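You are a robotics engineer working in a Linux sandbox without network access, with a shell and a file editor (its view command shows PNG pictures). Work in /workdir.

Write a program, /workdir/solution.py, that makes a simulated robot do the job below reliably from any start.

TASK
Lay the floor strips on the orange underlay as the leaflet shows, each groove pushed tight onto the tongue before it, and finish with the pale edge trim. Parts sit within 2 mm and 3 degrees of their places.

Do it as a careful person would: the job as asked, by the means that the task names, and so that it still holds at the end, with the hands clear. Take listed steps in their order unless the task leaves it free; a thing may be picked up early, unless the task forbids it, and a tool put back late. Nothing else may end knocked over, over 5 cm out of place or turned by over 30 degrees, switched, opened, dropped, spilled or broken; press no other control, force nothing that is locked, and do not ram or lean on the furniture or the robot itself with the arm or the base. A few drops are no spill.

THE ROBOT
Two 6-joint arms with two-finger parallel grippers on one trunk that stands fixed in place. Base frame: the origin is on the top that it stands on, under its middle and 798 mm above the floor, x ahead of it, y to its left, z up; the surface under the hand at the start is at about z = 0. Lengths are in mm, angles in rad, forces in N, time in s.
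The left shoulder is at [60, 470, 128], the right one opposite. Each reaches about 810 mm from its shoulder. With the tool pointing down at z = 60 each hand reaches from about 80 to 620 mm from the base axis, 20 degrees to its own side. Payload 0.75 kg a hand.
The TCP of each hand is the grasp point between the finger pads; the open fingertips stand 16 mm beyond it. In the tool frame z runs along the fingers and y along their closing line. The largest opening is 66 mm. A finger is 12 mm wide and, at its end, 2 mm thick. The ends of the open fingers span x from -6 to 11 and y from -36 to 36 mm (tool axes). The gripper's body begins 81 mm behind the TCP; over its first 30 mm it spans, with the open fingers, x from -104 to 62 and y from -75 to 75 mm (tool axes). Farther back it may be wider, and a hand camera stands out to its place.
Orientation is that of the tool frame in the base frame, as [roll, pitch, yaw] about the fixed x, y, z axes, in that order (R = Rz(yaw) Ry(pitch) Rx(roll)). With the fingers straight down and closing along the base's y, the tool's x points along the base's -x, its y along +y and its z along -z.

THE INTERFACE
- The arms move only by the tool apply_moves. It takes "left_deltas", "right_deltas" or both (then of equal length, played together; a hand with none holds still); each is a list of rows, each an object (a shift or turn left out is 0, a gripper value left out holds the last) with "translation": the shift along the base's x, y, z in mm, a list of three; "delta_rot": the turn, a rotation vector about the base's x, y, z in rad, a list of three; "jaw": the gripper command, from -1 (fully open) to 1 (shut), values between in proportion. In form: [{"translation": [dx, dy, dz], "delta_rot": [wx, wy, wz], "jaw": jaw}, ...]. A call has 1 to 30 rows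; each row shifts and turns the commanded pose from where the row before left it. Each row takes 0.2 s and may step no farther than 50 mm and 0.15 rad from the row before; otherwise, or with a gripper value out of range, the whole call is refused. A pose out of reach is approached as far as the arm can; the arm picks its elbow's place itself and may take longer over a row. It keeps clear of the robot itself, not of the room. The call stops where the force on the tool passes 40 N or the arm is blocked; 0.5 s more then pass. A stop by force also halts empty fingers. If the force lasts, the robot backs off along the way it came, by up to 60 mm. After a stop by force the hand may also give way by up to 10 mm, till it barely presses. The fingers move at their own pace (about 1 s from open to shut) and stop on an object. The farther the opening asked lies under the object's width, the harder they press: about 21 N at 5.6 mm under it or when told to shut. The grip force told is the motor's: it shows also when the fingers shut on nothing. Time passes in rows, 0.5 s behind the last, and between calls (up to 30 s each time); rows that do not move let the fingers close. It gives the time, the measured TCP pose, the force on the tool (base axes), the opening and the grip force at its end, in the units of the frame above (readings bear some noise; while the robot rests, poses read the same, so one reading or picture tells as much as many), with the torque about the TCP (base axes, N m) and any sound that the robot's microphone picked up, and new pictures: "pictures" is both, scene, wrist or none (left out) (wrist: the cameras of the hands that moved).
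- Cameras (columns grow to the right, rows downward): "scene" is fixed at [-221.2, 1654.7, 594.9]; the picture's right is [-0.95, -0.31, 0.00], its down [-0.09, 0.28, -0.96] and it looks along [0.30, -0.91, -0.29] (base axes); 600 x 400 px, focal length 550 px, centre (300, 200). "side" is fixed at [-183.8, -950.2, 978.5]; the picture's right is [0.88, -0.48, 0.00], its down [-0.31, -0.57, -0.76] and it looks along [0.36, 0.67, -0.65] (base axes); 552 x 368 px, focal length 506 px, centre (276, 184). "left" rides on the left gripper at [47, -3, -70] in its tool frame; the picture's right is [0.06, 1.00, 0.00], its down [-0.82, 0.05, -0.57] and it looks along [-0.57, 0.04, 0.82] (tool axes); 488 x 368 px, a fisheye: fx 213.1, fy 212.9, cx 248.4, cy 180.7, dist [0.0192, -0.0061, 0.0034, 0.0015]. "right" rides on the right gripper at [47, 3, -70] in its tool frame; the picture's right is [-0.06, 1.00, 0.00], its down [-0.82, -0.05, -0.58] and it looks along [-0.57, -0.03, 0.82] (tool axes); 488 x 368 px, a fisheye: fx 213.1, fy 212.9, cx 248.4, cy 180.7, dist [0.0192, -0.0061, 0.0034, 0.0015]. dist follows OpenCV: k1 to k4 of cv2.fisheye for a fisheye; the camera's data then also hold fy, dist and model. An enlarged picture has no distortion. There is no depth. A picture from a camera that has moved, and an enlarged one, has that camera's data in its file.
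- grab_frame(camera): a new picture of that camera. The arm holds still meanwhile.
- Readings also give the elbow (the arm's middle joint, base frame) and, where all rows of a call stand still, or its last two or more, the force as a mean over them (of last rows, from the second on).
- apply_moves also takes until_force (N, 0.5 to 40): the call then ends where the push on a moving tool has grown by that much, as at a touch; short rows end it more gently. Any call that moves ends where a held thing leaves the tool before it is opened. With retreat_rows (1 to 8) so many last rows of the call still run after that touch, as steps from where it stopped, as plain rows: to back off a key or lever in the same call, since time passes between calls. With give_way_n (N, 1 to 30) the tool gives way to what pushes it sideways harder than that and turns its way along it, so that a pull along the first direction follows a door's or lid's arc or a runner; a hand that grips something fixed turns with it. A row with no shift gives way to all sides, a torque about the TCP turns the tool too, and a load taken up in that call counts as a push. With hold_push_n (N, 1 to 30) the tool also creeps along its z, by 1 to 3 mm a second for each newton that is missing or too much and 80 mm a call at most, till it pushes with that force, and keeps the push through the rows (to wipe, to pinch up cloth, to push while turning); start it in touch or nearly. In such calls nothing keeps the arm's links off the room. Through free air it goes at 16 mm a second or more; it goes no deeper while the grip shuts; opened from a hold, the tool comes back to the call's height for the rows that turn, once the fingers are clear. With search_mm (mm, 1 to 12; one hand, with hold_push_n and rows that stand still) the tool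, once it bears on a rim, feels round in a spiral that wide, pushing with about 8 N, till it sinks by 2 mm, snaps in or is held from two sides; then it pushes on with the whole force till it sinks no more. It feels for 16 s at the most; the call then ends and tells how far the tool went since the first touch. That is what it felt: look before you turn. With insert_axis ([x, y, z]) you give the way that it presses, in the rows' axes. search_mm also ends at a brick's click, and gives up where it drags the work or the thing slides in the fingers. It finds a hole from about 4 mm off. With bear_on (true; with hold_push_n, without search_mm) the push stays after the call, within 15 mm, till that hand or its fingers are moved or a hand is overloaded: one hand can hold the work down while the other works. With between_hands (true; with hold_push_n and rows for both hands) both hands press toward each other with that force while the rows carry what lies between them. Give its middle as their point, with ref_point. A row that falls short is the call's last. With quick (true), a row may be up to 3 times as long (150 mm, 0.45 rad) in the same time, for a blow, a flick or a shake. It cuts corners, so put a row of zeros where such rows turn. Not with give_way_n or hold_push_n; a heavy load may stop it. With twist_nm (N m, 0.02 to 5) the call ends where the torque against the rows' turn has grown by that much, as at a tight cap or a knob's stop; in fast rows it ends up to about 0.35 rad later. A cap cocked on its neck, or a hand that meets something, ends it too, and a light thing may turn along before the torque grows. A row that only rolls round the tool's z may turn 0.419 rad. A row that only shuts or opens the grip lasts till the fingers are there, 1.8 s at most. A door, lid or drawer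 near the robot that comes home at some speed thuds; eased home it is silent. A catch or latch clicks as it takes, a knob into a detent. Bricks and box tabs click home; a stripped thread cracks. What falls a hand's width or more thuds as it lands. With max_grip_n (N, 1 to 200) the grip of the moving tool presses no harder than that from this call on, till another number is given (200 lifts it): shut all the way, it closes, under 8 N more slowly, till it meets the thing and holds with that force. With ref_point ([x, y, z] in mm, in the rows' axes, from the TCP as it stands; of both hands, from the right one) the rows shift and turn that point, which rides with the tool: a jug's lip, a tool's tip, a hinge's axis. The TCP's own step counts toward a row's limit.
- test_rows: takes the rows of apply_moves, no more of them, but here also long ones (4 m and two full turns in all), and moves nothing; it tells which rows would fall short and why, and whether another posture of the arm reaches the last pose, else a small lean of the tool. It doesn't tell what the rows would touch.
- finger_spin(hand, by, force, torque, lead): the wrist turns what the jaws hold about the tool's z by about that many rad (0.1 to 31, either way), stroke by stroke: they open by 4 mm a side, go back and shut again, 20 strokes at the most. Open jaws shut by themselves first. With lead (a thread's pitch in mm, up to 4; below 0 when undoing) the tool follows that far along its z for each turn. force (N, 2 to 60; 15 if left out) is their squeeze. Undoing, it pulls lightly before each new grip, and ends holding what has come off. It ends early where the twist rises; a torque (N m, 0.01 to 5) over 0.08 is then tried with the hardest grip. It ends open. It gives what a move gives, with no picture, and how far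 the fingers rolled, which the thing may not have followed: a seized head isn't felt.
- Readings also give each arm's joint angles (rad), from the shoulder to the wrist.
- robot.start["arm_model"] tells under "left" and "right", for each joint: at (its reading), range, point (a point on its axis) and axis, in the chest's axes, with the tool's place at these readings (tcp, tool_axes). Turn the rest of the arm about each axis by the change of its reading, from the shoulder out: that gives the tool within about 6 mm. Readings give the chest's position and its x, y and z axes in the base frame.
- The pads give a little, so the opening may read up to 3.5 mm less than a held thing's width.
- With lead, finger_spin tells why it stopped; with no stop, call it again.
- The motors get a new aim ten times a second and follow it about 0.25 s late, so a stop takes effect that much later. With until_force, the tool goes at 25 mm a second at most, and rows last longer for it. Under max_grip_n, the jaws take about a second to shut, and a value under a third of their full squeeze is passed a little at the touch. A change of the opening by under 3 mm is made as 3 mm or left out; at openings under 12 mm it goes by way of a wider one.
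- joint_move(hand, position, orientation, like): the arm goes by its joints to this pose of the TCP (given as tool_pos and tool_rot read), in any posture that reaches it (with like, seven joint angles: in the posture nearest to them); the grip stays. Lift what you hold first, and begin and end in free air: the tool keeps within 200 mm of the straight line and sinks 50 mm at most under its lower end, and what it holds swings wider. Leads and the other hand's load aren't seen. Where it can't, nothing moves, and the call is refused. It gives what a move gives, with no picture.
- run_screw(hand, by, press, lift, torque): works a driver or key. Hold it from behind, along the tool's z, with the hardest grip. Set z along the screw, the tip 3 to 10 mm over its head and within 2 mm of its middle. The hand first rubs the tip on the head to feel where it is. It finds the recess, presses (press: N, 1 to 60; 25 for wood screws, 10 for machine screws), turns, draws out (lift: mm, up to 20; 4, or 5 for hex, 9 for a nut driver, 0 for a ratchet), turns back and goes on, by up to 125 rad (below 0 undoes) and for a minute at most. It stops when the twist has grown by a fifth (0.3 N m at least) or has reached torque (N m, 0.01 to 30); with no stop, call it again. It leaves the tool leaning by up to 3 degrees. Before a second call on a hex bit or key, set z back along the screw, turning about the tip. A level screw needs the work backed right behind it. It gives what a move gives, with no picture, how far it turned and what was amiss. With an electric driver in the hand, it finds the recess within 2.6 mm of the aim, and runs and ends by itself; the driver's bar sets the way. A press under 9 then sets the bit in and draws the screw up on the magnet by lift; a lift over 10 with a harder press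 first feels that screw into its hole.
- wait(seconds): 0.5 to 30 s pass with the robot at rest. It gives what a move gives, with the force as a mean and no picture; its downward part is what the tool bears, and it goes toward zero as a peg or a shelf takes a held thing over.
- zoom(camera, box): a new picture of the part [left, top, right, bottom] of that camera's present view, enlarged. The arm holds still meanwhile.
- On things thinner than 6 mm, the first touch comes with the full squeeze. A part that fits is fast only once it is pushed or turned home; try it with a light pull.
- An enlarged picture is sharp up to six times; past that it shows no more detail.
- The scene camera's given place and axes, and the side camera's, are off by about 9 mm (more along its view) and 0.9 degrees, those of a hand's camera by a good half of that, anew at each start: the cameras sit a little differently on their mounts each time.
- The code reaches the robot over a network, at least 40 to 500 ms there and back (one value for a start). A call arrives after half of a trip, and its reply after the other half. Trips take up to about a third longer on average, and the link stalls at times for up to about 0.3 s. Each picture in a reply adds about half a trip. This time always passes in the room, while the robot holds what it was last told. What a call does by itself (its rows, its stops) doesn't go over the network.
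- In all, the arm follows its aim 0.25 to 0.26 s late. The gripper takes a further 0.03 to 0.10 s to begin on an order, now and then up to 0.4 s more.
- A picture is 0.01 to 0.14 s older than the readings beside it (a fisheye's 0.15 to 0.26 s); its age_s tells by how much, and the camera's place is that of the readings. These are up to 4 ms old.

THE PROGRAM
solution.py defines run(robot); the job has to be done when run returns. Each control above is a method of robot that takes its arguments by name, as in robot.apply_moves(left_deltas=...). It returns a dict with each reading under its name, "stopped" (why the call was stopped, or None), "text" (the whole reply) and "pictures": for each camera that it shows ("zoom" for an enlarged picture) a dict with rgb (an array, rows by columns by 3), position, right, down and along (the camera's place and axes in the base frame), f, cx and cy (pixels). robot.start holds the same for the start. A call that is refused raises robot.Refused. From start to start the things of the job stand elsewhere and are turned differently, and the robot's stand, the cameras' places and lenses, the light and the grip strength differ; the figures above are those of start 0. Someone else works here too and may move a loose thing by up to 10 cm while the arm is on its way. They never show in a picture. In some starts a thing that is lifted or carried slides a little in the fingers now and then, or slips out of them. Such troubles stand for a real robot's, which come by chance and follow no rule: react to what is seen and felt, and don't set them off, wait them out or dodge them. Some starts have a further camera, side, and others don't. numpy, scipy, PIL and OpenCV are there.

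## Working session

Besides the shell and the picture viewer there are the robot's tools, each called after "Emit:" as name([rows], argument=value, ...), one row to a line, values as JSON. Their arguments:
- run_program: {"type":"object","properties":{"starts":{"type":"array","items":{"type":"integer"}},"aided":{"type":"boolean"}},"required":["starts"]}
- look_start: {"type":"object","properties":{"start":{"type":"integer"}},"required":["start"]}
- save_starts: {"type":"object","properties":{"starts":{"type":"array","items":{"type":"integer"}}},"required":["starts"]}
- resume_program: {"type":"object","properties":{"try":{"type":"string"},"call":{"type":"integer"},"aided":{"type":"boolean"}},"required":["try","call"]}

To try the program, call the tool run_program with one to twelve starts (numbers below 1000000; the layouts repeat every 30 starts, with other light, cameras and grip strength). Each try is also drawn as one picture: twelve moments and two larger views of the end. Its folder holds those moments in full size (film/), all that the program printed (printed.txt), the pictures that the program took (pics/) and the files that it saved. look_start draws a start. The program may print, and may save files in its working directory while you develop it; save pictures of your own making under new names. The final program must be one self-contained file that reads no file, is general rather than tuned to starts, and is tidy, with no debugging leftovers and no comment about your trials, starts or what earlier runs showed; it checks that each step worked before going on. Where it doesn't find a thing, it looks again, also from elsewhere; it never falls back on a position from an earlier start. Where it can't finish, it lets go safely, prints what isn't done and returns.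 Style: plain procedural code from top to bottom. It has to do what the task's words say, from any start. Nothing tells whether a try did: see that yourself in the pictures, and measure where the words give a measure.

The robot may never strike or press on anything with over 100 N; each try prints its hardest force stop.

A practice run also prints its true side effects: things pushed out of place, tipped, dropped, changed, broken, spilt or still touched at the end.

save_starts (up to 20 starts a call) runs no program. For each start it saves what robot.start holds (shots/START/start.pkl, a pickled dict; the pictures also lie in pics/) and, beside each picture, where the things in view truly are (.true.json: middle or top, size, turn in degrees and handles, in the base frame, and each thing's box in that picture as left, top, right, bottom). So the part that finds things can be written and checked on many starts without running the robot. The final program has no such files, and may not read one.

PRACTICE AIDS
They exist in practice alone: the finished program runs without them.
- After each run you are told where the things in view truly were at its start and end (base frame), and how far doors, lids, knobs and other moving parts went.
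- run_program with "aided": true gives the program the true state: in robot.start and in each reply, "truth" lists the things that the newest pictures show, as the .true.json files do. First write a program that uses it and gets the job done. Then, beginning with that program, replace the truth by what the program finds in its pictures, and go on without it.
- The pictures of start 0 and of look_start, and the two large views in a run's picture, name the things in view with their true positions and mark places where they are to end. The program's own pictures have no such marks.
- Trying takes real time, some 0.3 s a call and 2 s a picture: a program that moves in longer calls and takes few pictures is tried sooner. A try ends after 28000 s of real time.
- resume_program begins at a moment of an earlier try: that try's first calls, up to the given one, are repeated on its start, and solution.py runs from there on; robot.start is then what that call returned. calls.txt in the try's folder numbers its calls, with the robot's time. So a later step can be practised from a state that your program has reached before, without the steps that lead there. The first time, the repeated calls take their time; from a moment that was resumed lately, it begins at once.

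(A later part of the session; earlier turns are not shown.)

Emit:
run_program(starts=[330,334,338,341,346,349], aided=true)

```text
start 330: the program ran to its end; ended at 1865 s after 1441 calls; force stops 1, the hardest at 52 N; side effects: none; picture: runs/027_start330/film.png
truly, at the start (base frame, mm): sample bay middle [318.0, 24.0, 36.0], turned -82.0 degrees; long floor strip middle [290.0, -193.0, 17.0], turned -92.0 degrees; long floor strip middle [290.0, -273.0, 17.0], turned -89.0 degrees; short floor strip middle [298.0, 507.0, 8.0], turned 92.0 degrees; long floor strip middle [290.0, -353.0, 17.0], turned -89.0 degrees; short floor strip middle [304.0, 321.0, 17.0], turned 117.0 degrees; long floor strip middle [460.0, -193.0, 17.0], turned -89.0 degrees; long floor strip middle [460.0, -273.0, 17.0], turned -92.0 degrees; short floor strip middle [463.0, 335.0, 17.0], turned -3.0 degrees; long floor strip middle [457.0, -396.0, 17.0], turned 38.0 degrees; short floor strip middle [418.0, 433.0, 17.0], turned 87.0 degrees; pale edge trim middle [365.0, 225.0, 17.0], turned -90.0 degrees; grey work board middle [495.0, 20.0, 5.0], turned -90.0 degrees; leaflet middle [684.0, 20.0, 142.0], turned -90.0 degrees
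truly, at the end (base frame, mm): sample bay middle [318.0, 24.0, 36.0], turned -82.0 degrees; long floor strip middle [341.0, 27.0, 40.0], turned 8.0 degrees; long floor strip middle [375.0, 104.0, 40.0], turned 8.0 degrees; short floor strip middle [267.0, -90.0, 40.0], turned 8.0 degrees; long floor strip middle [251.0, 15.0, 40.0], turned 8.0 degrees; short floor strip middle [236.0, 119.0, 40.0], turned 8.0 degrees; long floor strip middle [395.0, -35.0, 40.0], turned 8.0 degrees; long floor strip middle [306.0, -49.0, 40.0], turned 8.0 degrees; short floor strip middle [325.0, 131.0, 40.0], turned 8.0 degrees; long floor strip middle [286.0, 90.0, 40.0], turned 8.0 degrees; short floor strip middle [356.0, -77.0, 40.0], turned 8.0 degrees; pale edge trim middle [218.0, 9.0, 40.0], turned 8.0 degrees

start 334: the program ran to its end; ended at 1709 s after 1053 calls; force stops 0; side effects: none; picture: runs/027_start334/film.png
truly, at the start (base frame, mm): sample bay middle [375.0, -10.0, 36.0], turned -5.0 degrees; long floor strip middle [290.0, -243.0, 17.0], turned -92.0 degrees; long floor strip middle [290.0, -323.0, 17.0], turned -89.0 degrees; short floor strip middle [295.0, 257.0, 17.0], turned -92.0 degrees; long floor strip middle [292.0, -463.0, 16.0], turned 171.0 degrees; short floor strip middle [478.0, 392.0, 17.0], turned -27.0 degrees; long floor strip middle [460.0, -243.0, 17.0], turned -89.0 degrees; long floor strip middle [460.0, -323.0, 17.0], turned -92.0 degrees; short floor strip middle [493.0, 243.0, 17.0], turned 58.0 degrees; long floor strip middle [485.0, -470.0, 15.0], turned 47.0 degrees; short floor strip middle [371.0, 434.0, 9.0], turned 116.0 degrees; pale edge trim middle [365.0, 175.0, 17.0], turned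 -90.0 degrees; grey work board middle [495.0, -30.0, 5.0], turned -90.0 degrees; leaflet middle [684.0, -30.0, 142.0], turned -90.0 degrees
truly, at the end (base frame, mm): sample bay middle [375.0, -9.0, 36.0], turned -5.0 degrees; long floor strip middle [376.0, 13.0, 40.0], turned 85.0 degrees; long floor strip middle [303.0, -26.0, 40.0], turned 85.0 degrees; short floor strip middle [192.0, 94.0, 16.0], turned 169.0 degrees; long floor strip middle [93.0, -48.0, 8.0], turned 14.0 degrees; short floor strip middle [482.0, 5.0, 40.0], turned 85.0 degrees; long floor strip middle [450.0, 53.0, 40.0], turned 85.0 degrees; long floor strip middle [310.0, 64.0, 40.0], turned 85.0 degrees; short floor strip middle [271.0, 22.0, 40.0], turned 85.0 degrees; long floor strip middle [443.0, -37.0, 40.0], turned 85.0 degrees; short floor strip middle [265.0, -68.0, 40.0], turned 85.0 degrees; pale edge trim middle [365.0, 174.0, 17.0], turned -90.0 degrees
Not done: the long part of row 4 is not in its place.
Not done: the short part of row 4 is not in its place.
Not done: the trim part of row 5 is not in its place.

start 338: the program ran to its end; ended at 2056 s after 1245 calls; force stops 0; side effects: none; picture: runs/027_start338/film.png
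truly, at the start (base frame, mm): sample bay middle [285.0, -24.0, 36.0], turned -5.0 degrees; long floor strip middle [290.0, -243.0, 17.0], turned -92.0 degrees; long floor strip middle [290.0, -323.0, 17.0], turned -89.0 degrees; short floor strip middle [295.0, 257.0, 17.0], turned -92.0 degrees; long floor strip middle [286.0, -454.0, 17.0], turned 152.0 degrees; short floor strip middle [337.0, 416.0, 13.0], turned -100.0 degrees; long floor strip middle [460.0, -243.0, 17.0], turned -89.0 degrees; long floor strip middle [460.0, -323.0, 17.0], turned -92.0 degrees; short floor strip middle [436.0, 252.0, 17.0], turned 176.0 degrees; long floor strip middle [516.0, -456.0, 17.0], turned -138.0 degrees; short floor strip middle [519.0, 245.0, 17.0], turned -136.0 degrees; pale edge trim middle [365.0, 175.0, 17.0], turned -90.0 degrees; grey work board middle [495.0, -30.0, 5.0], turned -90.0 degrees; leaflet middle [684.0, -30.0, 142.0], turned -90.0 degrees
truly, at the end (base frame, mm): sample bay middle [285.0, -23.0, 36.0], turned -5.0 degrees; long floor strip middle [290.0, -243.0, 17.0], turned -92.0 degrees; long floor strip middle [204.0, -101.0, 40.0], turned 174.0 degrees; short floor strip middle [295.0, 257.0, 17.0], turned -92.0 degrees; long floor strip middle [286.0, -454.0, 17.0], turned 152.0 degrees; short floor strip middle [337.0, 416.0, 13.0], turned -100.0 degrees; long floor strip middle [457.0, -107.0, 39.0], turned 111.0 degrees; long floor strip middle [221.0, 51.0, 40.0], turned 85.0 degrees; short floor strip middle [436.0, 252.0, 17.0], turned 176.0 degrees; long floor strip middle [516.0, -456.0, 17.0], turned -138.0 degrees; short floor strip middle [519.0, 245.0, 17.0], turned -136.0 degrees; pale edge trim middle [365.0, 175.0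, 17.0], turned -90.0 degrees
Not done: the long part of row 1 is not in its place.
Not done: the short part of row 2 is not in its place.
Not done: the long part of row 2 is not in its place.
Not done: the short part of row 2 is not in its place.
Not done: the long part of row 3 is not in its place.
Not done: the long part of row 3 is not in its place.
Not done: the short part of row 4 is not in its place.
Not done: the long part of row 4 is not in its place.
Not done: the short part of row 4 is not in its place.
Not done: the trim part of row 5 is not in its place.

start 341: the program ran to its end; ended at 2517 s after 1165 calls; force stops 0; side effects: none; picture: runs/027_start341/film.png
truly, at the start (base frame, mm): sample bay middle [291.0, -36.0, 36.0], turned 4.0 degrees; long floor strip middle [290.0, -243.0, 17.0], turned -92.0 degrees; long floor strip middle [290.0, -323.0, 17.0], turned -88.0 degrees; short floor strip middle [295.0, 282.0, 17.0], turned -92.0 degrees; long floor strip middle [335.0, -462.0, 16.0], turned -162.0 degrees; short floor strip middle [435.0, 423.0, 13.0], turned -172.0 degrees; long floor strip middle [460.0, -243.0, 17.0], turned -88.0 degrees; long floor strip middle [460.0, -323.0, 17.0], turned -92.0 degrees; short floor strip middle [322.0, 414.0, 13.0], turned -101.0 degrees; long floor strip middle [478.0, -418.0, 17.0], turned 99.0 degrees; short floor strip middle [468.0, 288.0, 17.0], turned 150.0 degrees; pale edge trim middle [365.0, 175.0, 17.0], turned -90.0 degrees; grey work board middle [495.0, -30.0, 5.0], turned -90.0 degrees; leaflet middle [684.0, -30.0, 142.0], turned -90.0 degrees
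truly, at the end (base frame, mm): sample bay middle [291.0, -36.0, 36.0], turned 4.0 degrees; long floor strip middle [356.0, 36.0, 40.0], turned 94.0 degrees; long floor strip middle [222.0, -63.0, 40.0], turned 94.0 degrees; short floor strip middle [190.0, -111.0, 40.0], turned 94.0 degrees; long floor strip middle [362.0, -54.0, 40.0], turned 94.0 degrees; short floor strip middle [395.0, -6.0, 40.0], turned 94.0 degrees; long floor strip middle [216.0, 27.0, 40.0], turned 94.0 degrees; long floor strip middle [289.0, -14.0, 40.0], turned 94.0 degrees; short floor strip middle [399.0, 129.0, 25.0], turned -86.0 degrees; long floor strip middle [295.0, -103.0, 40.0], turned 94.0 degrees; short floor strip middle [184.0, -21.0, 40.0], turned 94.0 degrees; pale edge trim middle [365.0, 175.0, 17.0], turned -90.0 degrees
Not done: the short part of row 4 is not in its place.
Not done: the trim part of row 5 is not in its place.

start 346: the program ran to its end; ended at 3035 s after 1418 calls; force stops 0; side effects: none; picture: runs/027_start346/film.png
truly, at the start (base frame, mm): sample bay middle [350.0, -30.0, 36.0], turned -90.0 degrees; long floor strip middle [290.0, -243.0, 17.0], turned -92.0 degrees; long floor strip middle [290.0, -323.0, 17.0], turned -89.0 degrees; short floor strip middle [502.0, 317.0, 17.0], turned 32.0 degrees; long floor strip middle [303.0, -472.0, 15.0], turned 59.0 degrees; short floor strip middle [295.0, 337.0, 17.0], turned -92.0 degrees; long floor strip middle [460.0, -243.0, 17.0], turned -89.0 degrees; long floor strip middle [460.0, -323.0, 17.0], turned -92.0 degrees; short floor strip middle [292.0, 460.0, 8.0], turned -56.0 degrees; long floor strip middle [458.0, -441.0, 17.0], turned -28.0 degrees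; short floor strip middle [392.0, 400.0, 17.0], turned -21.0 degrees; pale edge trim middle [422.0, 218.0, 17.0], turned 88.0 degrees; grey work board middle [495.0, -30.0, 5.0], turned -90.0 degrees; leaflet middle [684.0, -30.0, 142.0], turned -90.0 degrees
truly, at the end (base frame, mm): sample bay middle [351.0, -29.0, 36.0], turned -90.0 degrees; long floor strip middle [374.0, -28.0, 40.0], turned 0.0 degrees; long floor strip middle [328.0, -98.0, 40.0], turned 0.0 degrees; short floor strip middle [395.0, 143.0, 36.0], turned 0.0 degrees; long floor strip middle [329.0, 41.0, 40.0], turned 0.0 degrees; short floor strip middle [374.0, 76.0, 40.0], turned 0.0 degrees; long floor strip middle [418.0, -99.0, 40.0], turned 0.0 degrees; long floor strip middle [419.0, 41.0, 40.0], turned 0.0 degrees; short floor strip middle [373.0, -135.0, 40.0], turned 0.0 degrees; long floor strip middle [284.0, -28.0, 40.0], turned 0.0 degrees; short floor strip middle [284.0, 77.0, 40.0], turned 0.0 degrees; pale edge trim middle [422.0, 218.0, 17.0], turned 88.0 degrees
Not done: the short part of row 4 is not in its place.
Not done: the trim part of row 5 is not in its place.

start 349: the program ran to its end; ended at 1481 s after 1052 calls; force stops 0; side effects: none; picture: runs/027_start349/film.png
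truly, at the start (base frame, mm): sample bay middle [350.0, -80.0, 36.0], turned -90.0 degrees; long floor strip middle [290.0, -293.0, 17.0], turned -92.0 degrees; long floor strip middle [290.0, -373.0, 17.0], turned -89.0 degrees; short floor strip middle [309.0, 377.0, 10.0], turned 101.0 degrees; long floor strip middle [315.0, -482.0, 17.0], turned -65.0 degrees; short floor strip middle [369.0, 204.0, 17.0], turned 100.0 degrees; long floor strip middle [460.0, -293.0, 17.0], turned -89.0 degrees; long floor strip middle [460.0, -373.0, 17.0], turned -92.0 degrees; short floor strip middle [515.0, 241.0, 17.0], turned 75.0 degrees; long floor strip middle [445.0, -494.0, 17.0], turned -11.0 degrees; short floor strip middle [412.0, 433.0, 8.0], turned -94.0 degrees; pale edge trim middle [365.0, 125.0, 17.0], turned -90.0 degrees; grey work board middle [495.0, -80.0, 5.0], turned -90.0 degrees; leaflet middle [684.0, -80.0, 142.0], turned -90.0 degrees
truly, at the end (base frame, mm): sample bay middle [351.0, -79.0, 36.0], turned -90.0 degrees; long floor strip middle [419.0, -9.0, 40.0], turned 0.0 degrees; long floor strip middle [329.0, -8.0, 40.0], turned 0.0 degrees; short floor strip middle [284.0, 27.0, 40.0], turned 0.0 degrees; long floor strip middle [284.0, -78.0, 40.0], turned 0.0 degrees; short floor strip middle [374.0, -183.0, 40.0], turned 0.0 degrees; long floor strip middle [419.0, -149.0, 40.0], turned 0.0 degrees; long floor strip middle [374.0, -78.0, 40.0], turned 0.0 degrees; short floor strip middle [374.0, 26.0, 40.0], turned 0.0 degrees; long floor strip middle [329.0, -148.0, 40.0], turned 0.0 degrees; short floor strip middle [284.0, -184.0, 40.0], turned 0.0 degrees; pale edge trim middle [250.0, -79.0, 40.0], turned 0.0 degrees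; grey work board middle [495.0, -80.0, 5.0], turned -90.0 degrees
```

```bash
cd /workdir; grep -E "EVENT|FOUND|LOST|tumbled |turn_over|  drag|plan_drag|STOP|pick |insert|hover.*None|seam_gap.*None|look_back.*False| plan | lay |survey|rest " runs/027_start338/out.txt | cut -c1-170 | head -90
```

```text
t96 survey left -> None #51 v14 cpu4
t111 survey right -> None #58 v17 cpu6
t120  plan {long [467.3 -244.2 23.7 y-179] s1.00} {long [-70.0 69.5 15.0 y0]} -> (right [-0.0 -2.5 2.0 y180] None) #61 v19 cpu0
t134  pick right {long [467.3 -244.2 23.7 y-179] s1.00} [-0.0 -2.5 2.0 y180] 0.35 -> [0.4 -2.5 4.2 y180] #69 v20 cpu0
t134 EVENT drop long [0 0] [176.5 -77.1]
t161    tumbled 0.61(465,-108,19 t5) 0.31(614,-63,27 t34) 0.27(512,-118,22 t11) 0.21(640,-173,31 t7)
t161   trace_tumbled {long [461.3 -114.1 40.0 y88] s1.00} True -> True #84 v25 cpu7
t173    FOUND [ 464.2 -108.3   18.7] tilt 3  awk 16 | true [459.0, -110.0, 17.0] y84 tilt 0
t173   plan_drag {long [464.6 -108.3 26.2 y84] s1.00} -> (right [464.6 -108.3 42.2 y-96] [ 18.7 -23.4   0. ]) #90 v29 cpu0
t205  drag {long [464.6 -108.3 26.2 y84] s1.00} -> None #115 v29 cpu0
t224    tumbled 0.65(466,-108,17 t1) 0.39(615,-171,25 t29) 0.19(514,-120,16 t6) 0.17(652,-161,25 t5)
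t224   trace_tumbled {long [484.6 -133.1 26.2 y84] s1.00} True -> True #126 v34 cpu6
t235    FOUND [ 465.1 -109.    17.6] tilt 2  awk 16 | true [460.0, -111.0, 17.0] y84 tilt 0
t235   plan_drag {long [465.4 -108.8 25.1 y84] s1.00} -> (right [465.4 -108.8 41.1 y-96] [ 18.7 -23.5   0. ]) #132 v38 cpu0
t267  drag {long [465.4 -108.8 25.1 y84] s1.00} -> None #157 v38 cpu0
t286    tumbled 0.75(467,-110,19 t1) 0.38(614,-171,26 t29) 0.19(382,-91,40 t4) 0.18(428,-95,42 t9)
t286   trace_tumbled {long [485.1 -133.5 25.1 y84] s1.00} True -> True #168 v43 cpu5
t300    FOUND [ 466.7 -110.4   17.9] tilt 0  awk 17 | true [461.0, -112.0, 17.0] y85 tilt 0
t300   plan_drag {long [466.7 -110.4 25.4 y84] s1.00} -> (right [466.7 -110.4 41.4 y-96] [ 18.9 -23.3   0. ]) #177 v49 cpu0
t332  drag {long [466.7 -110.4 25.4 y84] s1.00} -> None #202 v49 cpu0
t351    tumbled 0.73(468,-111,22 t6) 0.37(638,-159,34 t9) 0.24(613,-61,29 t30) 0.21(514,-121,24 t5)
t351   trace_tumbled {long [486.4 -134.2 25.4 y84] s1.00} True -> True #213 v54 cpu5
t370    FOUND [ 467.5 -111.5   17.8] tilt 2  awk 15 | true [463.0, -113.0, 17.0] y85 tilt 0
t370   plan_drag {long [467.8 -111.5 25.3 y84] s1.00} -> (right [467.8 -111.5 41.3 y-96] [ 18.9 -23.3   0. ]) #228 v64 cpu0
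t402  drag {long [467.8 -111.5 25.3 y84] s1.00} -> None #253 v64 cpu0
t421    tumbled 0.88(468,-112,21 t5) 0.39(634,-158,36 t13) 0.24(588,-165,47 t47) 0.20(514,-134,20 t5)
t421   trace_tumbled {long [488.5 -135.3 25.3 y84] s1.00} True -> True #264 v69 cpu6
t449    LOST [ 468.5 -111.7   17. ] tilt 0  awk 15 | true [463.0, -114.0, 17.0] y85 tilt 0
t458  plan {long [466.6 -323.3 23.2 y178] s1.00} {long [-70.0 69.5 15.0 y0]} -> (right [-0.0 -2.5 2.0 y180] None) #288 v84 cpu0
t479  pick right {long [466.6 -323.3 23.2 y178] s1.00} [-0.0 -2.5 2.0 y180] 0.35 -> [-0.1 -2.5 3.8 y180] #298 v85 cpu0
t498   insert right {long [-70.0 69.5 15.0 y0]} [-1.7 -3.5 1.9 y180] -> True #308 v86 cpu0
t521 lay {long [-70.0 69.5 15.0 y0]} -> True #325 v88 cpu40
t529   plan_drag {long [468.5 -111.7 24.5 y84] s1.00} -> (right [468.5 -111.7 40.5 y-96] [ 19.  -23.2   0. ]) #331 v92 cpu0
t562  drag {long [468.5 -111.7 24.5 y84] s1.00} -> None #356 v92 cpu0
t581    tumbled 0.92(469,-112,19 t5) 0.38(613,-169,27 t27) 0.25(644,-201,47 t41) 0.16(517,-119,17 t4)
t581   trace_tumbled {long [490.4 -136.4 24.5 y84] s1.00} True -> True #367 v97 cpu6
t589    FOUND [ 468.6 -111.7   17.3] tilt 0  awk 15 | true [464.0, -114.0, 17.0] y85 tilt 0
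t589   plan_drag {long [468.6 -111.7 24.8 y84] s1.00} -> (right [468.6 -111.7 40.8 y-96] [ 19.  -23.2   0. ]) #370 v99 cpu0
t621  drag {long [468.6 -111.7 24.8 y84] s1.00} -> None #395 v99 cpu0
t640    tumbled 0.91(470,-112,18 t0) 0.37(607,-168,37 t26) 0.22(426,-95,36 t15) 0.20(633,-201,38 t13)
t640   trace_tumbled {long [489.7 -135.2 24.8 y84] s1.00} True -> True #406 v104 cpu6
t652    FOUND [ 469.4 -112.7   17.2] tilt 1  awk 14 | true [464.0, -114.0, 17.0] y85 tilt 0
t652   plan_drag {long [469.6 -112.7 24.7 y84] s1.00} -> (right [469.6 -112.7 40.7 y-96] [ 19.  -23.2   0. ]) #412 v108 cpu0
t684  drag {long [469.6 -112.7 24.7 y84] s1.00} -> None #436 v108 cpu0
t702    tumbled 1.00(471,-113,19 t5) 0.39(616,-169,24 t27) 0.25(427,-93,36 t13)
t702   trace_tumbled {long [490.2 -135.4 24.7 y84] s1.00} True -> True #447 v113 cpu7
t714    FOUND [ 470.1 -112.6   17.1] tilt 1  awk 13 | true [465.0, -115.0, 17.0] y85 tilt 0
t714   plan_drag {long [470.2 -112.5 24.6 y84] s1.00} -> (right [470.2 -112.5 40.6 y-96] [ 19.  -23.2   0. ]) #453 v117 cpu0
t749  drag {long [470.2 -112.5 24.6 y84] s1.00} -> None #479 v117 cpu0
t768    tumbled 0.93(471,-112,21 t7) 0.33(606,-168,39 t30) 0.25(642,-155,28 t11)
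t768   trace_tumbled {long [491.6 -136.5 24.6 y84] s1.00} True -> True #490 v122 cpu7
t776    FOUND [ 470.8 -112.1   17.5] tilt 1  awk 13 | true [466.0, -114.0, 17.0] y85 tilt 0
t776   plan_drag {long [471.0 -112.1 25.0 y84] s1.00} -> (right [471.0 -112.1 41.0 y-96] [ 19.  -23.2   0. ]) #493 v124 cpu0
t811  drag {long [471.0 -112.1 25.0 y84] s1.00} -> None #519 v124 cpu0
t830    tumbled 0.98(472,-112,19 t3) 0.39(609,-168,34 t28) 0.27(640,-153,36 t26)
t830   trace_tumbled {long [492.6 -136.5 25.0 y84] s1.00} True -> True #530 v129 cpu7
t839    FOUND [ 471.4 -112.6   17.5] tilt 0  awk 14 | true [466.0, -114.0, 17.0] y85 tilt 0
t839   plan_drag {long [471.5 -112.5 25.0 y84] s1.00} -> (right [471.5 -112.5 41.0 y-96] [ 19.1 -23.2   0. ]) #533 v131 cpu0
t871  drag {long [471.5 -112.5 25.0 y84] s1.00} -> None #557 v131 cpu0
t889    tumbled 0.97(472,-112,19 t3) 0.37(614,-170,27 t26) 0.24(427,-94,36 t12)
t889   trace_tumbled {long [491.4 -134.6 25.0 y84] s1.00} True -> True #568 v136 cpu7
t899    FOUND [ 471.6 -112.6   17.1] tilt 0  awk 15 | true [466.0, -114.0, 17.0] y85 tilt 0
t899   plan_drag {long [471.6 -112.6 24.6 y85] s1.00} -> (right [471.6 -112.6 40.6 y-95] [ 19.1 -23.1   0. ]) #571 v138 cpu0
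t930  drag {long [471.6 -112.6 24.6 y85] s1.00} -> None #595 v138 cpu0
t949    tumbled 0.93(472,-112,19 t3) 0.37(609,-170,34 t25) 0.21(644,-155,24 t11) 0.19(426,-116,36 t1)
t949   trace_tumbled {long [491.6 -135.1 24.6 y85] s1.00} True -> True #606 v143 cpu5
t957    FOUND [ 471.8 -112.2   17.2] tilt 0  awk 15 | true [467.0, -114.0, 17.0] y85 tilt 0
t957   plan_drag {long [471.7 -112.2 24.7 y85] s1.00} -> (right [471.7 -112.2 40.7 y-95] [ 19.1 -23.1   0. ]) #609 v145 cpu0
t990  drag {long [471.7 -112.2 24.7 y85] s1.00} -> None #634 v145 cpu0
t1008    tumbled 1.01(472,-112,20 t3) 0.38(616,-171,23 t25)
t1008   trace_tumbled {long [493.3 -135.1 24.7 y85] s1.00} True -> True #645 v150 cpu6
t1017    FOUND [ 472.1 -112.1   17.7] tilt 0  awk 13 | true [467.0, -114.0, 17.0] y85 tilt 0
t1017   plan_drag {long [472.1 -112.1 25.2 y85] s1.00} -> (right [472.1 -112.1 41.2 y-95] [ 19.1 -23.1   0. ]) #648 v152 cpu0
t1050  drag {long [472.1 -112.1 25.2 y85] s1.00} -> None #673 v152 cpu0
t1069    tumbled 1.01(474,-113,17 t5) 0.35(606,-168,40 t28) 0.26(428,-94,37 t13)
t1069   trace_tumbled {long [493.1 -136.4 25.2 y85] s1.00} True -> True #684 v157 cpu5
t1077    FOUND [ 474.2 -114.1   17.2] tilt 0  awk 12 | true [469.0, -116.0, 17.0] y85 tilt 0
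t1077   plan_drag {long [474.1 -114.1 24.7 y85] s1.00} -> (right [474.1 -114.1 40.7 y-95] [ 19.1 -23.1   0. ]) #687 v159 cpu0
t1110  drag {long [474.1 -114.1 24.7 y85] s1.00} -> None #713 v159 cpu0
t1129    tumbled 1.01(475,-114,20 t6) 0.37(616,-171,24 t25)
t1129   trace_tumbled {long [494.7 -136.3 24.7 y85] s1.00} True -> True #724 v164 cpu5
t1137    FOUND [ 475.6 -114.6   17.5] tilt 0  awk 9 | true [470.0, -116.0, 17.0] y85 tilt 0
t1137  plan {long [475.6 -114.6 25.0 y85] s1.00} {long [70.0 69.5 15.0 y0]} -> (right [-2.4 -2.5 2.4 y-0] None) #727 v166 cpu1
t1159  pick right {long [475.6 -114.6 25.0 y85] s1.00} [-2.4 -2.5 2.4 y-0] 0.15 -> [3.1 -2.5 3.7 y-0] #738 v167 cpu0
t1159 EVENT drop long [0 0] [167.1 -71. ]
t1189  plan {long [296.4 -323.2 24.7 y-179] s1.00} {long [70.0 69.5 15.0 y0]} -> (right [-2.4 -2.5 2.4 y180] None) #749 v170 cpu0
t1208  pick right {long [296.4 -323.2 24.7 y-179] s1.00} [-2.4 -2.5 2.4 y180] 0.35 -> [-7.5 -2.5 1.0 y180] #761 v171 cpu0
t1223   insert right {long [70.0 69.5 15.0 y0]} [-7.1 -3.7 2.0 y180] -> False #767 v172 cpu0
t1232   insert right {long [70.0 69.5 15.0 y0]} [-6.7 -3.2 1.8 y180] -> False #773 v173 cpu0
t1240   insert right {long [70.0 69.5 15.0 y0]} [-5.9 -3.3 1.9 y180] -> False #779 v174 cpu0
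```

```bash
cd /workdir; wc -l src/*; cat src/a_head.py src/b_move.py
```

```text
  124 src/a_head.py
  186 src/b_move.py
   93 src/c_view.py
  141 src/d_bay.py
  252 src/e_part.py
  190 src/f_plan.py
  305 src/g_look.py
  305 src/h_work.py
 1596 total
"""Lays the strip floor in the sample bay, row by row, and finishes it with the edge trim.

Poses are 4x4 matrices in the base frame (mm).  The frame of the bay lies on the underlay, with x
along the rows and y toward the back wall.  The frame of a part lies in the middle of its top face,
with x along its length and y toward its groove, so a laid part is turned just as the bay is.
"""
import cv2
import numpy as np
from scipy import ndimage
from scipy.optimize import least_squares
from scipy.spatial import cKDTree
from scipy.spatial.transform import Rotation

# The parts and the bay.
LENGTH = {"long": 140.0, "short": 70.0, "trim": 280.0}
WIDTH = {"long": 45.0, "short": 45.0, "trim": 28.0}
TONGUE = {"long": 5.0, "short": 5.0, "trim": 0.0}
THICK = 15.0
ROWS = [["long", "long"], ["short", "long", "short"], ["long", "long"], ["short", "long", "short"], ["trim"]]
BOARD_Z, UNDERLAY_Z = 9.0, 32.0
BAY_X, BAY_Y, RAIL_X, RAIL_Z, WALL_Y, WALL_Z, STARTER_Y = 156.0, 132.5, 141.0, 9.0, 118.0, 30.0, 92.0
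SLOT_PITCH, SLOT_HALF = 56.0, 4.0
SLOTS = [[(-123.5, -25.0), (-6.0, 85.5)], [(-123.5, -80.0), (-61.5, 40.0)]]

# The robot.
HANDS = ("right", "left")
SIDE = {"right": -1, "left": 1}
UPPER_ARM, FOREARM, HAND_LENGTH, FINGER_TIP = np.array([59.5, 0.0, 300.0]), 300.0, 199.75, 16.0
TAPER = 0.39        # the slope of a finger's back
MAX_REACH = 588.0
TRUNK = 172.0       # how far before the robot's axis an arm has to stay
JOINT_LOW = np.array([-2.4, -1.4, 0.2, -1.4, 0.3, -2.85])
JOINT_HIGH = np.array([2.4, 1.4, 2.55, 1.4, 2.05, 2.85])

# The way of working.
CLEAR_Z = 98.0      # the height of the TCP on its way
SET_BACK = 18.0     # how far before its place a part is set down, to leave room for the finger
TIGHT = 0.48        # the widest dark line that counts as a tight seam
WORK_X = (75.0, 590.0)  # the near and the far end of the work area
HEIGHTS = (22.0, 38.0, 50.0, 62.0)  # where the top of a loose part may be: on the board, on another part, in the bay, on the rows


# ---------------------------------------------------------------- poses

def shift(x=0.0, y=0.0, z=0.0):
    pose = np.eye(4)
    pose[:3, 3] = x, y, z
    return pose


def turn(x=0.0, y=0.0, z=0.0):
    pose = np.eye(4)
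    pose[:3, :3] = cv2.Rodrigues(np.array([x, y, z], float))[0]
    return pose


def nudge(six):
    """The pose of three shifts and a rotation vector."""
    return shift(*six[:3]) @ turn(*six[3:])


def difference(start, end):
    """The three shifts and the rotation vector that lead from start to end, in the axes of start."""
    step = np.linalg.inv(start) @ end
    return np.r_[step[:3, 3], Rotation.from_matrix(step[:3, :3]).as_rotvec()]


def carry(pose, points):
    return np.asarray(points, float) @ pose[:3, :3].T + pose[:3, 3]


def heading(pose):
    return np.arctan2(pose[1, 0], pose[0, 0])


def level(pose, z):
    """The pose laid flat at the height z."""
    return shift(pose[0, 3], pose[1, 3], z) @ turn(z=heading(pose))


def box(x, y, z):
    """The eight corners of a box that is given by its three ranges."""
    return np.array([[a, b, c] for a in x for b in y for c in z], float)


CORNERS = box((-1, 1), (-1, 1), (-1, 1))
EDGES = np.array([(k, k + bit) for k in range(8) for bit in (1, 2, 4) if not k & bit])
DOWN = turn(y=np.pi)
BELOW = np.array([0.0, 0.0, -1.0])


# ---------------------------------------------------------------- kinematics

def shoulder(hand):
    return np.array([60.0, 470.0 * SIDE[hand], 128.0])


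def forward(hand, q):
    upper = shift(*shoulder(hand)) @ turn(z=q[0]) @ turn(y=q[1])
    wrist = upper @ shift(*UPPER_ARM) @ turn(y=q[2]) @ shift(z=FOREARM)
    return wrist @ turn(z=q[3]) @ turn(y=q[4]) @ turn(z=q[5]) @ shift(z=HAND_LENGTH)


def wrist_reach(hand, pose):
    return pose[:3, 3] - HAND_LENGTH * pose[:3, 2] - shoulder(hand)


def inverse(hand, pose):
    wrist = wrist_reach(hand, pose)
    upper, crank = np.linalg.norm(UPPER_ARM), np.arctan2(UPPER_ARM[0], UPPER_ARM[2])
    bend = np.arccos(np.clip((wrist @ wrist - upper ** 2 - FOREARM ** 2) / (2 * upper * FOREARM), -1, 1))
    swing = np.arctan2(wrist[1], wrist[0])
    lift = np.arctan2(np.hypot(*wrist[:2]), wrist[2]) - np.arctan2(FOREARM * np.sin(bend), upper + FOREARM * np.cos(bend))
    rest = (turn(z=swing) @ turn(y=lift + bend)).T[:3, :3] @ pose[:3, :3]
    return np.array([swing, lift - crank, bend + crank, np.arctan2(rest[1, 2], rest[0, 2]),
                     np.arccos(np.clip(rest[2, 2], -1, 1)), np.arctan2(rest[2, 1], -rest[2, 0])])


def read_pose(reply, hand):
    pose = shift(*reply[hand + "_tool_pos"])
    pose[:3, :3] = Rotation.from_euler("xyz", reply[hand + "_tool_rot"]).as_matrix()
    return pose


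# ---------------------------------------------------------------- moving the arms

def joints(job, hand):
    """The true joint angles."""
    return inverse(hand, read_pose(job["reply"], hand)) + job["arms"][hand]["offsets"]


def tool(job, hand):
    """The true pose of the TCP."""
    return forward(hand, joints(job, hand))


def opening(job, hand):
    return job["reply"][hand + "_opening"]


def trunk_room(hand, pose):
    """How far the arm stays outside the room that the robot keeps free round its trunk."""
    x, y, _ = (shoulder(hand) + np.linspace(0, wrist_reach(hand, pose), 20)).T
    return np.hypot(x, y / 1.8).min() - TRUNK


def reachable(hand, pose):
    if np.linalg.norm(wrist_reach(hand, pose)) > MAX_REACH or trunk_room(hand, pose) < 0:
        return False
    q = inverse(hand, pose)
    return bool(((q > JOINT_LOW) & (q < JOINT_HIGH)).all())


def drawn_in(hand, pose):
    """The pose, shifted forward if it lies too near the trunk, and toward the shoulder if it lies too far from that."""
    pose = shift(max(-trunk_room(hand, pose) - 2, 0)) @ pose
    x, y, z = wrist_reach(hand, pose)
    excess = max(1 - np.sqrt((MAX_REACH + 4) ** 2 - z ** 2) / np.hypot(x, y), 0)
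    return shift(-excess * x, -excess * y) @ pose


def raised(pose, z=CLEAR_Z):
    """The pose, lifted to the height z if it is lower."""
    return shift(z=max(z - pose[2, 3], 0)) @ pose


def path(hand, start, goal, step):
    """Poses from start to goal, step mm apart.  The hand turns about the vertical, so what it holds stays level."""
    change = inverse(hand, goal) - inverse(hand, start)
    spin = heading(goal) - heading(start)
    spin += 2 * np.pi * round((change[0] - change[5] - spin) / (2 * np.pi))
    lean = difference(turn(z=spin) @ start, goal)[3:]
    way = goal[:3, 3] - start[:3, 3]
    count = int(max(np.linalg.norm(way) / step, np.hypot(spin, np.linalg.norm(lean)) / 0.13)) + 1
    return [drawn_in(hand, shift(*start[:3, 3] + share * way) @ turn(z=share * spin) @ shift(*-start[:3, 3]) @ start @ turn(*share * lean))
            for share in np.linspace(0, 1, count + 1)[1:]]


def slack(q):
    """How far each joint sags from its command, and how far friction lets it trail on either side of that."""
    upper, fore = turn(y=q[1])[:3, :3], turn(y=q[1] + q[2])[:3, :3]
    wrist = fore @ turn(z=q[3])[:3, :3]
    fingers = (wrist @ turn(y=q[4])[:3, :3])[:, 2]
    lever = (1.8 * (upper @ UPPER_ARM)[0] + FOREARM * fore[0, 2] + 60 * fingers[0]) / 600
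    moment = np.cross(fingers, [0, 0, -1])
    sag = np.array([0, 3 + 19 * lever, 3, 9 * moment @ fore[:, 2], 3 + 6 * moment @ wrist[:, 1], 0])
    return sag / 1000, np.array([3.5, 10 + 10.5 * abs(lever), 10, 3, 5, 4.5]) / 1000


def play(job, hand, rows):
    """Plays rows; tells whether they all ran.  After a stop the commanded pose is no longer known exactly."""
    for first in range(0, len(rows), 30):
        job["reply"] = job["robot"].apply_moves(**{hand + "_deltas": rows[first:first + 30]})
        if job["reply"]["stopped"] or "out of reach" in job["reply"]["text"]:
            job["arms"][hand].update(command=read_pose(job["reply"], hand), goal=tool(job, hand), known=False)
            return False
    return True


def jaw_for(width):
    return float(np.clip(1 - width / 33.0, -1, 1))


def set_jaws(job, hand, width):
    play(job, hand, [{"jaw": jaw_for(width)}])


def swing(job, hand, goal):
    """Goes through free air by the joints, which also makes the commanded pose known; tells whether the arm could."""
    arm = job["arms"][hand]
    command = forward(hand, inverse(hand, goal) - arm["offsets"])
    try:
        job["reply"] = job["robot"].joint_move(hand=hand, position=command[:3, 3].tolist(), like=job["reply"][hand + "_joint angles"],
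                                               orientation=Rotation.from_matrix(command[:3, :3]).as_euler("xyz").tolist())
    except job["robot"].Refused:
        return False
    arm.update(command=command, goal=goal, known=True)
    return True


def move(job, hand, goal, step=35.0, touching=False, width=None):
    """Goes straight to a true pose, leading each joint by what its sag and friction take; tells whether the move ran.

    A move that may touch something goes on from the last goal; a free one corrects and learns from what is read.
    """
    arm = job["arms"][hand]
    start = arm["goal"] if touching else tool(job, hand)
    poses = path(hand, start, goal, step)
    rows, before = [], inverse(hand, start)
    for pose in poses:
        q = inverse(hand, pose)
        way = np.clip((q - before) * len(poses) / 0.002, -1, 1)
        sag, friction = slack(q)
        lead = way * friction - sag + arm["lead"][0] * (1 - way) / 2 + arm["lead"][1] * (1 + way) / 2
        command = forward(hand, q + lead - arm["offsets"])
        translation = command[:3, 3] - arm["command"][:3, 3]
        rotation = Rotation.from_matrix(command[:3, :3] @ arm["command"][:3, :3].T).as_rotvec()
        count = int(max(np.linalg.norm(translation) / 49.5, np.linalg.norm(rotation) / 0.149)) + 1
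        rows += [{"translation": (translation / count).tolist(), "delta_rot": (rotation / count).tolist()} for _ in range(count)]
        arm["command"], before = command, q
    if width is not None:
        rows[0]["jaw"] = jaw_for(width)
        rows += [{}] * int(max(abs(width - opening(job, hand)) / 13 - len(rows), 0))
    arm["goal"] = poses[-1]
    if not play(job, hand, rows + [{}] * (not touching)):
        return False
    if arm["known"] and not touching:
        miss = np.clip(before - joints(job, hand), -0.006, 0.006)
        arm["lead"] = np.clip(arm["lead"] + 0.4 * miss * np.array([way == -1, way == 1]), -0.015, 0.015)
    return True


def settle(job, hand, goal, step=15.0):
    """Goes to a pose and, if the hand comes to rest well off it, once more; tells whether the moves ran."""
    if not move(job, hand, goal, step):
        return False
    return np.linalg.norm((goal - tool(job, hand))[:3, 3]) < 2 or move(job, hand, goal, step)


def shove(job, hand, direction, free, limit, lag, force):
    """Moves along a direction, past the first free mm in short steps, till something holds the hand back or it has gone limit mm.

    It is held back when it falls behind by lag, or by a little and with that much more force.  Tells whether it was.
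    """
    start, least, light = job["arms"][hand]["goal"], 1.5, np.inf
    for distance in np.arange(free, limit + lag + 2, 2.0):
        goal = shift(*direction * distance) @ start
        if not move(job, hand, goal, 6, touching=True):
            return False
        behind, push = (goal - tool(job, hand))[:3, 3] @ direction, -direction @ job["reply"][hand + "_wrist_force"]
        if behind > least + lag or (behind > least + 1.2 and push > light + force):
            return True
        if distance - behind > limit:
            return False
        least, light = np.clip(behind, 0, least), min(light, push)
    return False


def rise(job, hand):
    return tool(job, hand)[2, 3] > CLEAR_Z - 12 or move(job, hand, raised(tool(job, hand)), 20)


def park(job, hand):
    """Takes a hand up and out to its own side."""
    aside = shift(270, 400 * SIDE[hand], 220) @ DOWN
    rise(job, hand)
    if not swing(job, hand, aside):
        move(job, hand, aside)
    job["arms"][hand]["parked"] = True


def working_hand(job):
    return min(HANDS, key=lambda hand: job["arms"][hand]["parked"])


def travel(job, hand, goal, width=None):
    """Goes up, over and down to a pose, with the other hand out of the way; tells whether it got there."""
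    for other in HANDS:
        if other != hand and not job["arms"][other]["parked"]:
            park(job, other)
    job["arms"][hand]["parked"] = False
    if not rise(job, hand):
        return False
    if not job["arms"][hand]["known"]:
        swing(job, hand, drawn_in(hand, raised(tool(job, hand), CLEAR_Z + 20)))
    if goal[2, 3] < CLEAR_Z - 12:
        return move(job, hand, raised(goal), width=width) and move(job, hand, goal, 20)
    return move(job, hand, goal, width=width)
```

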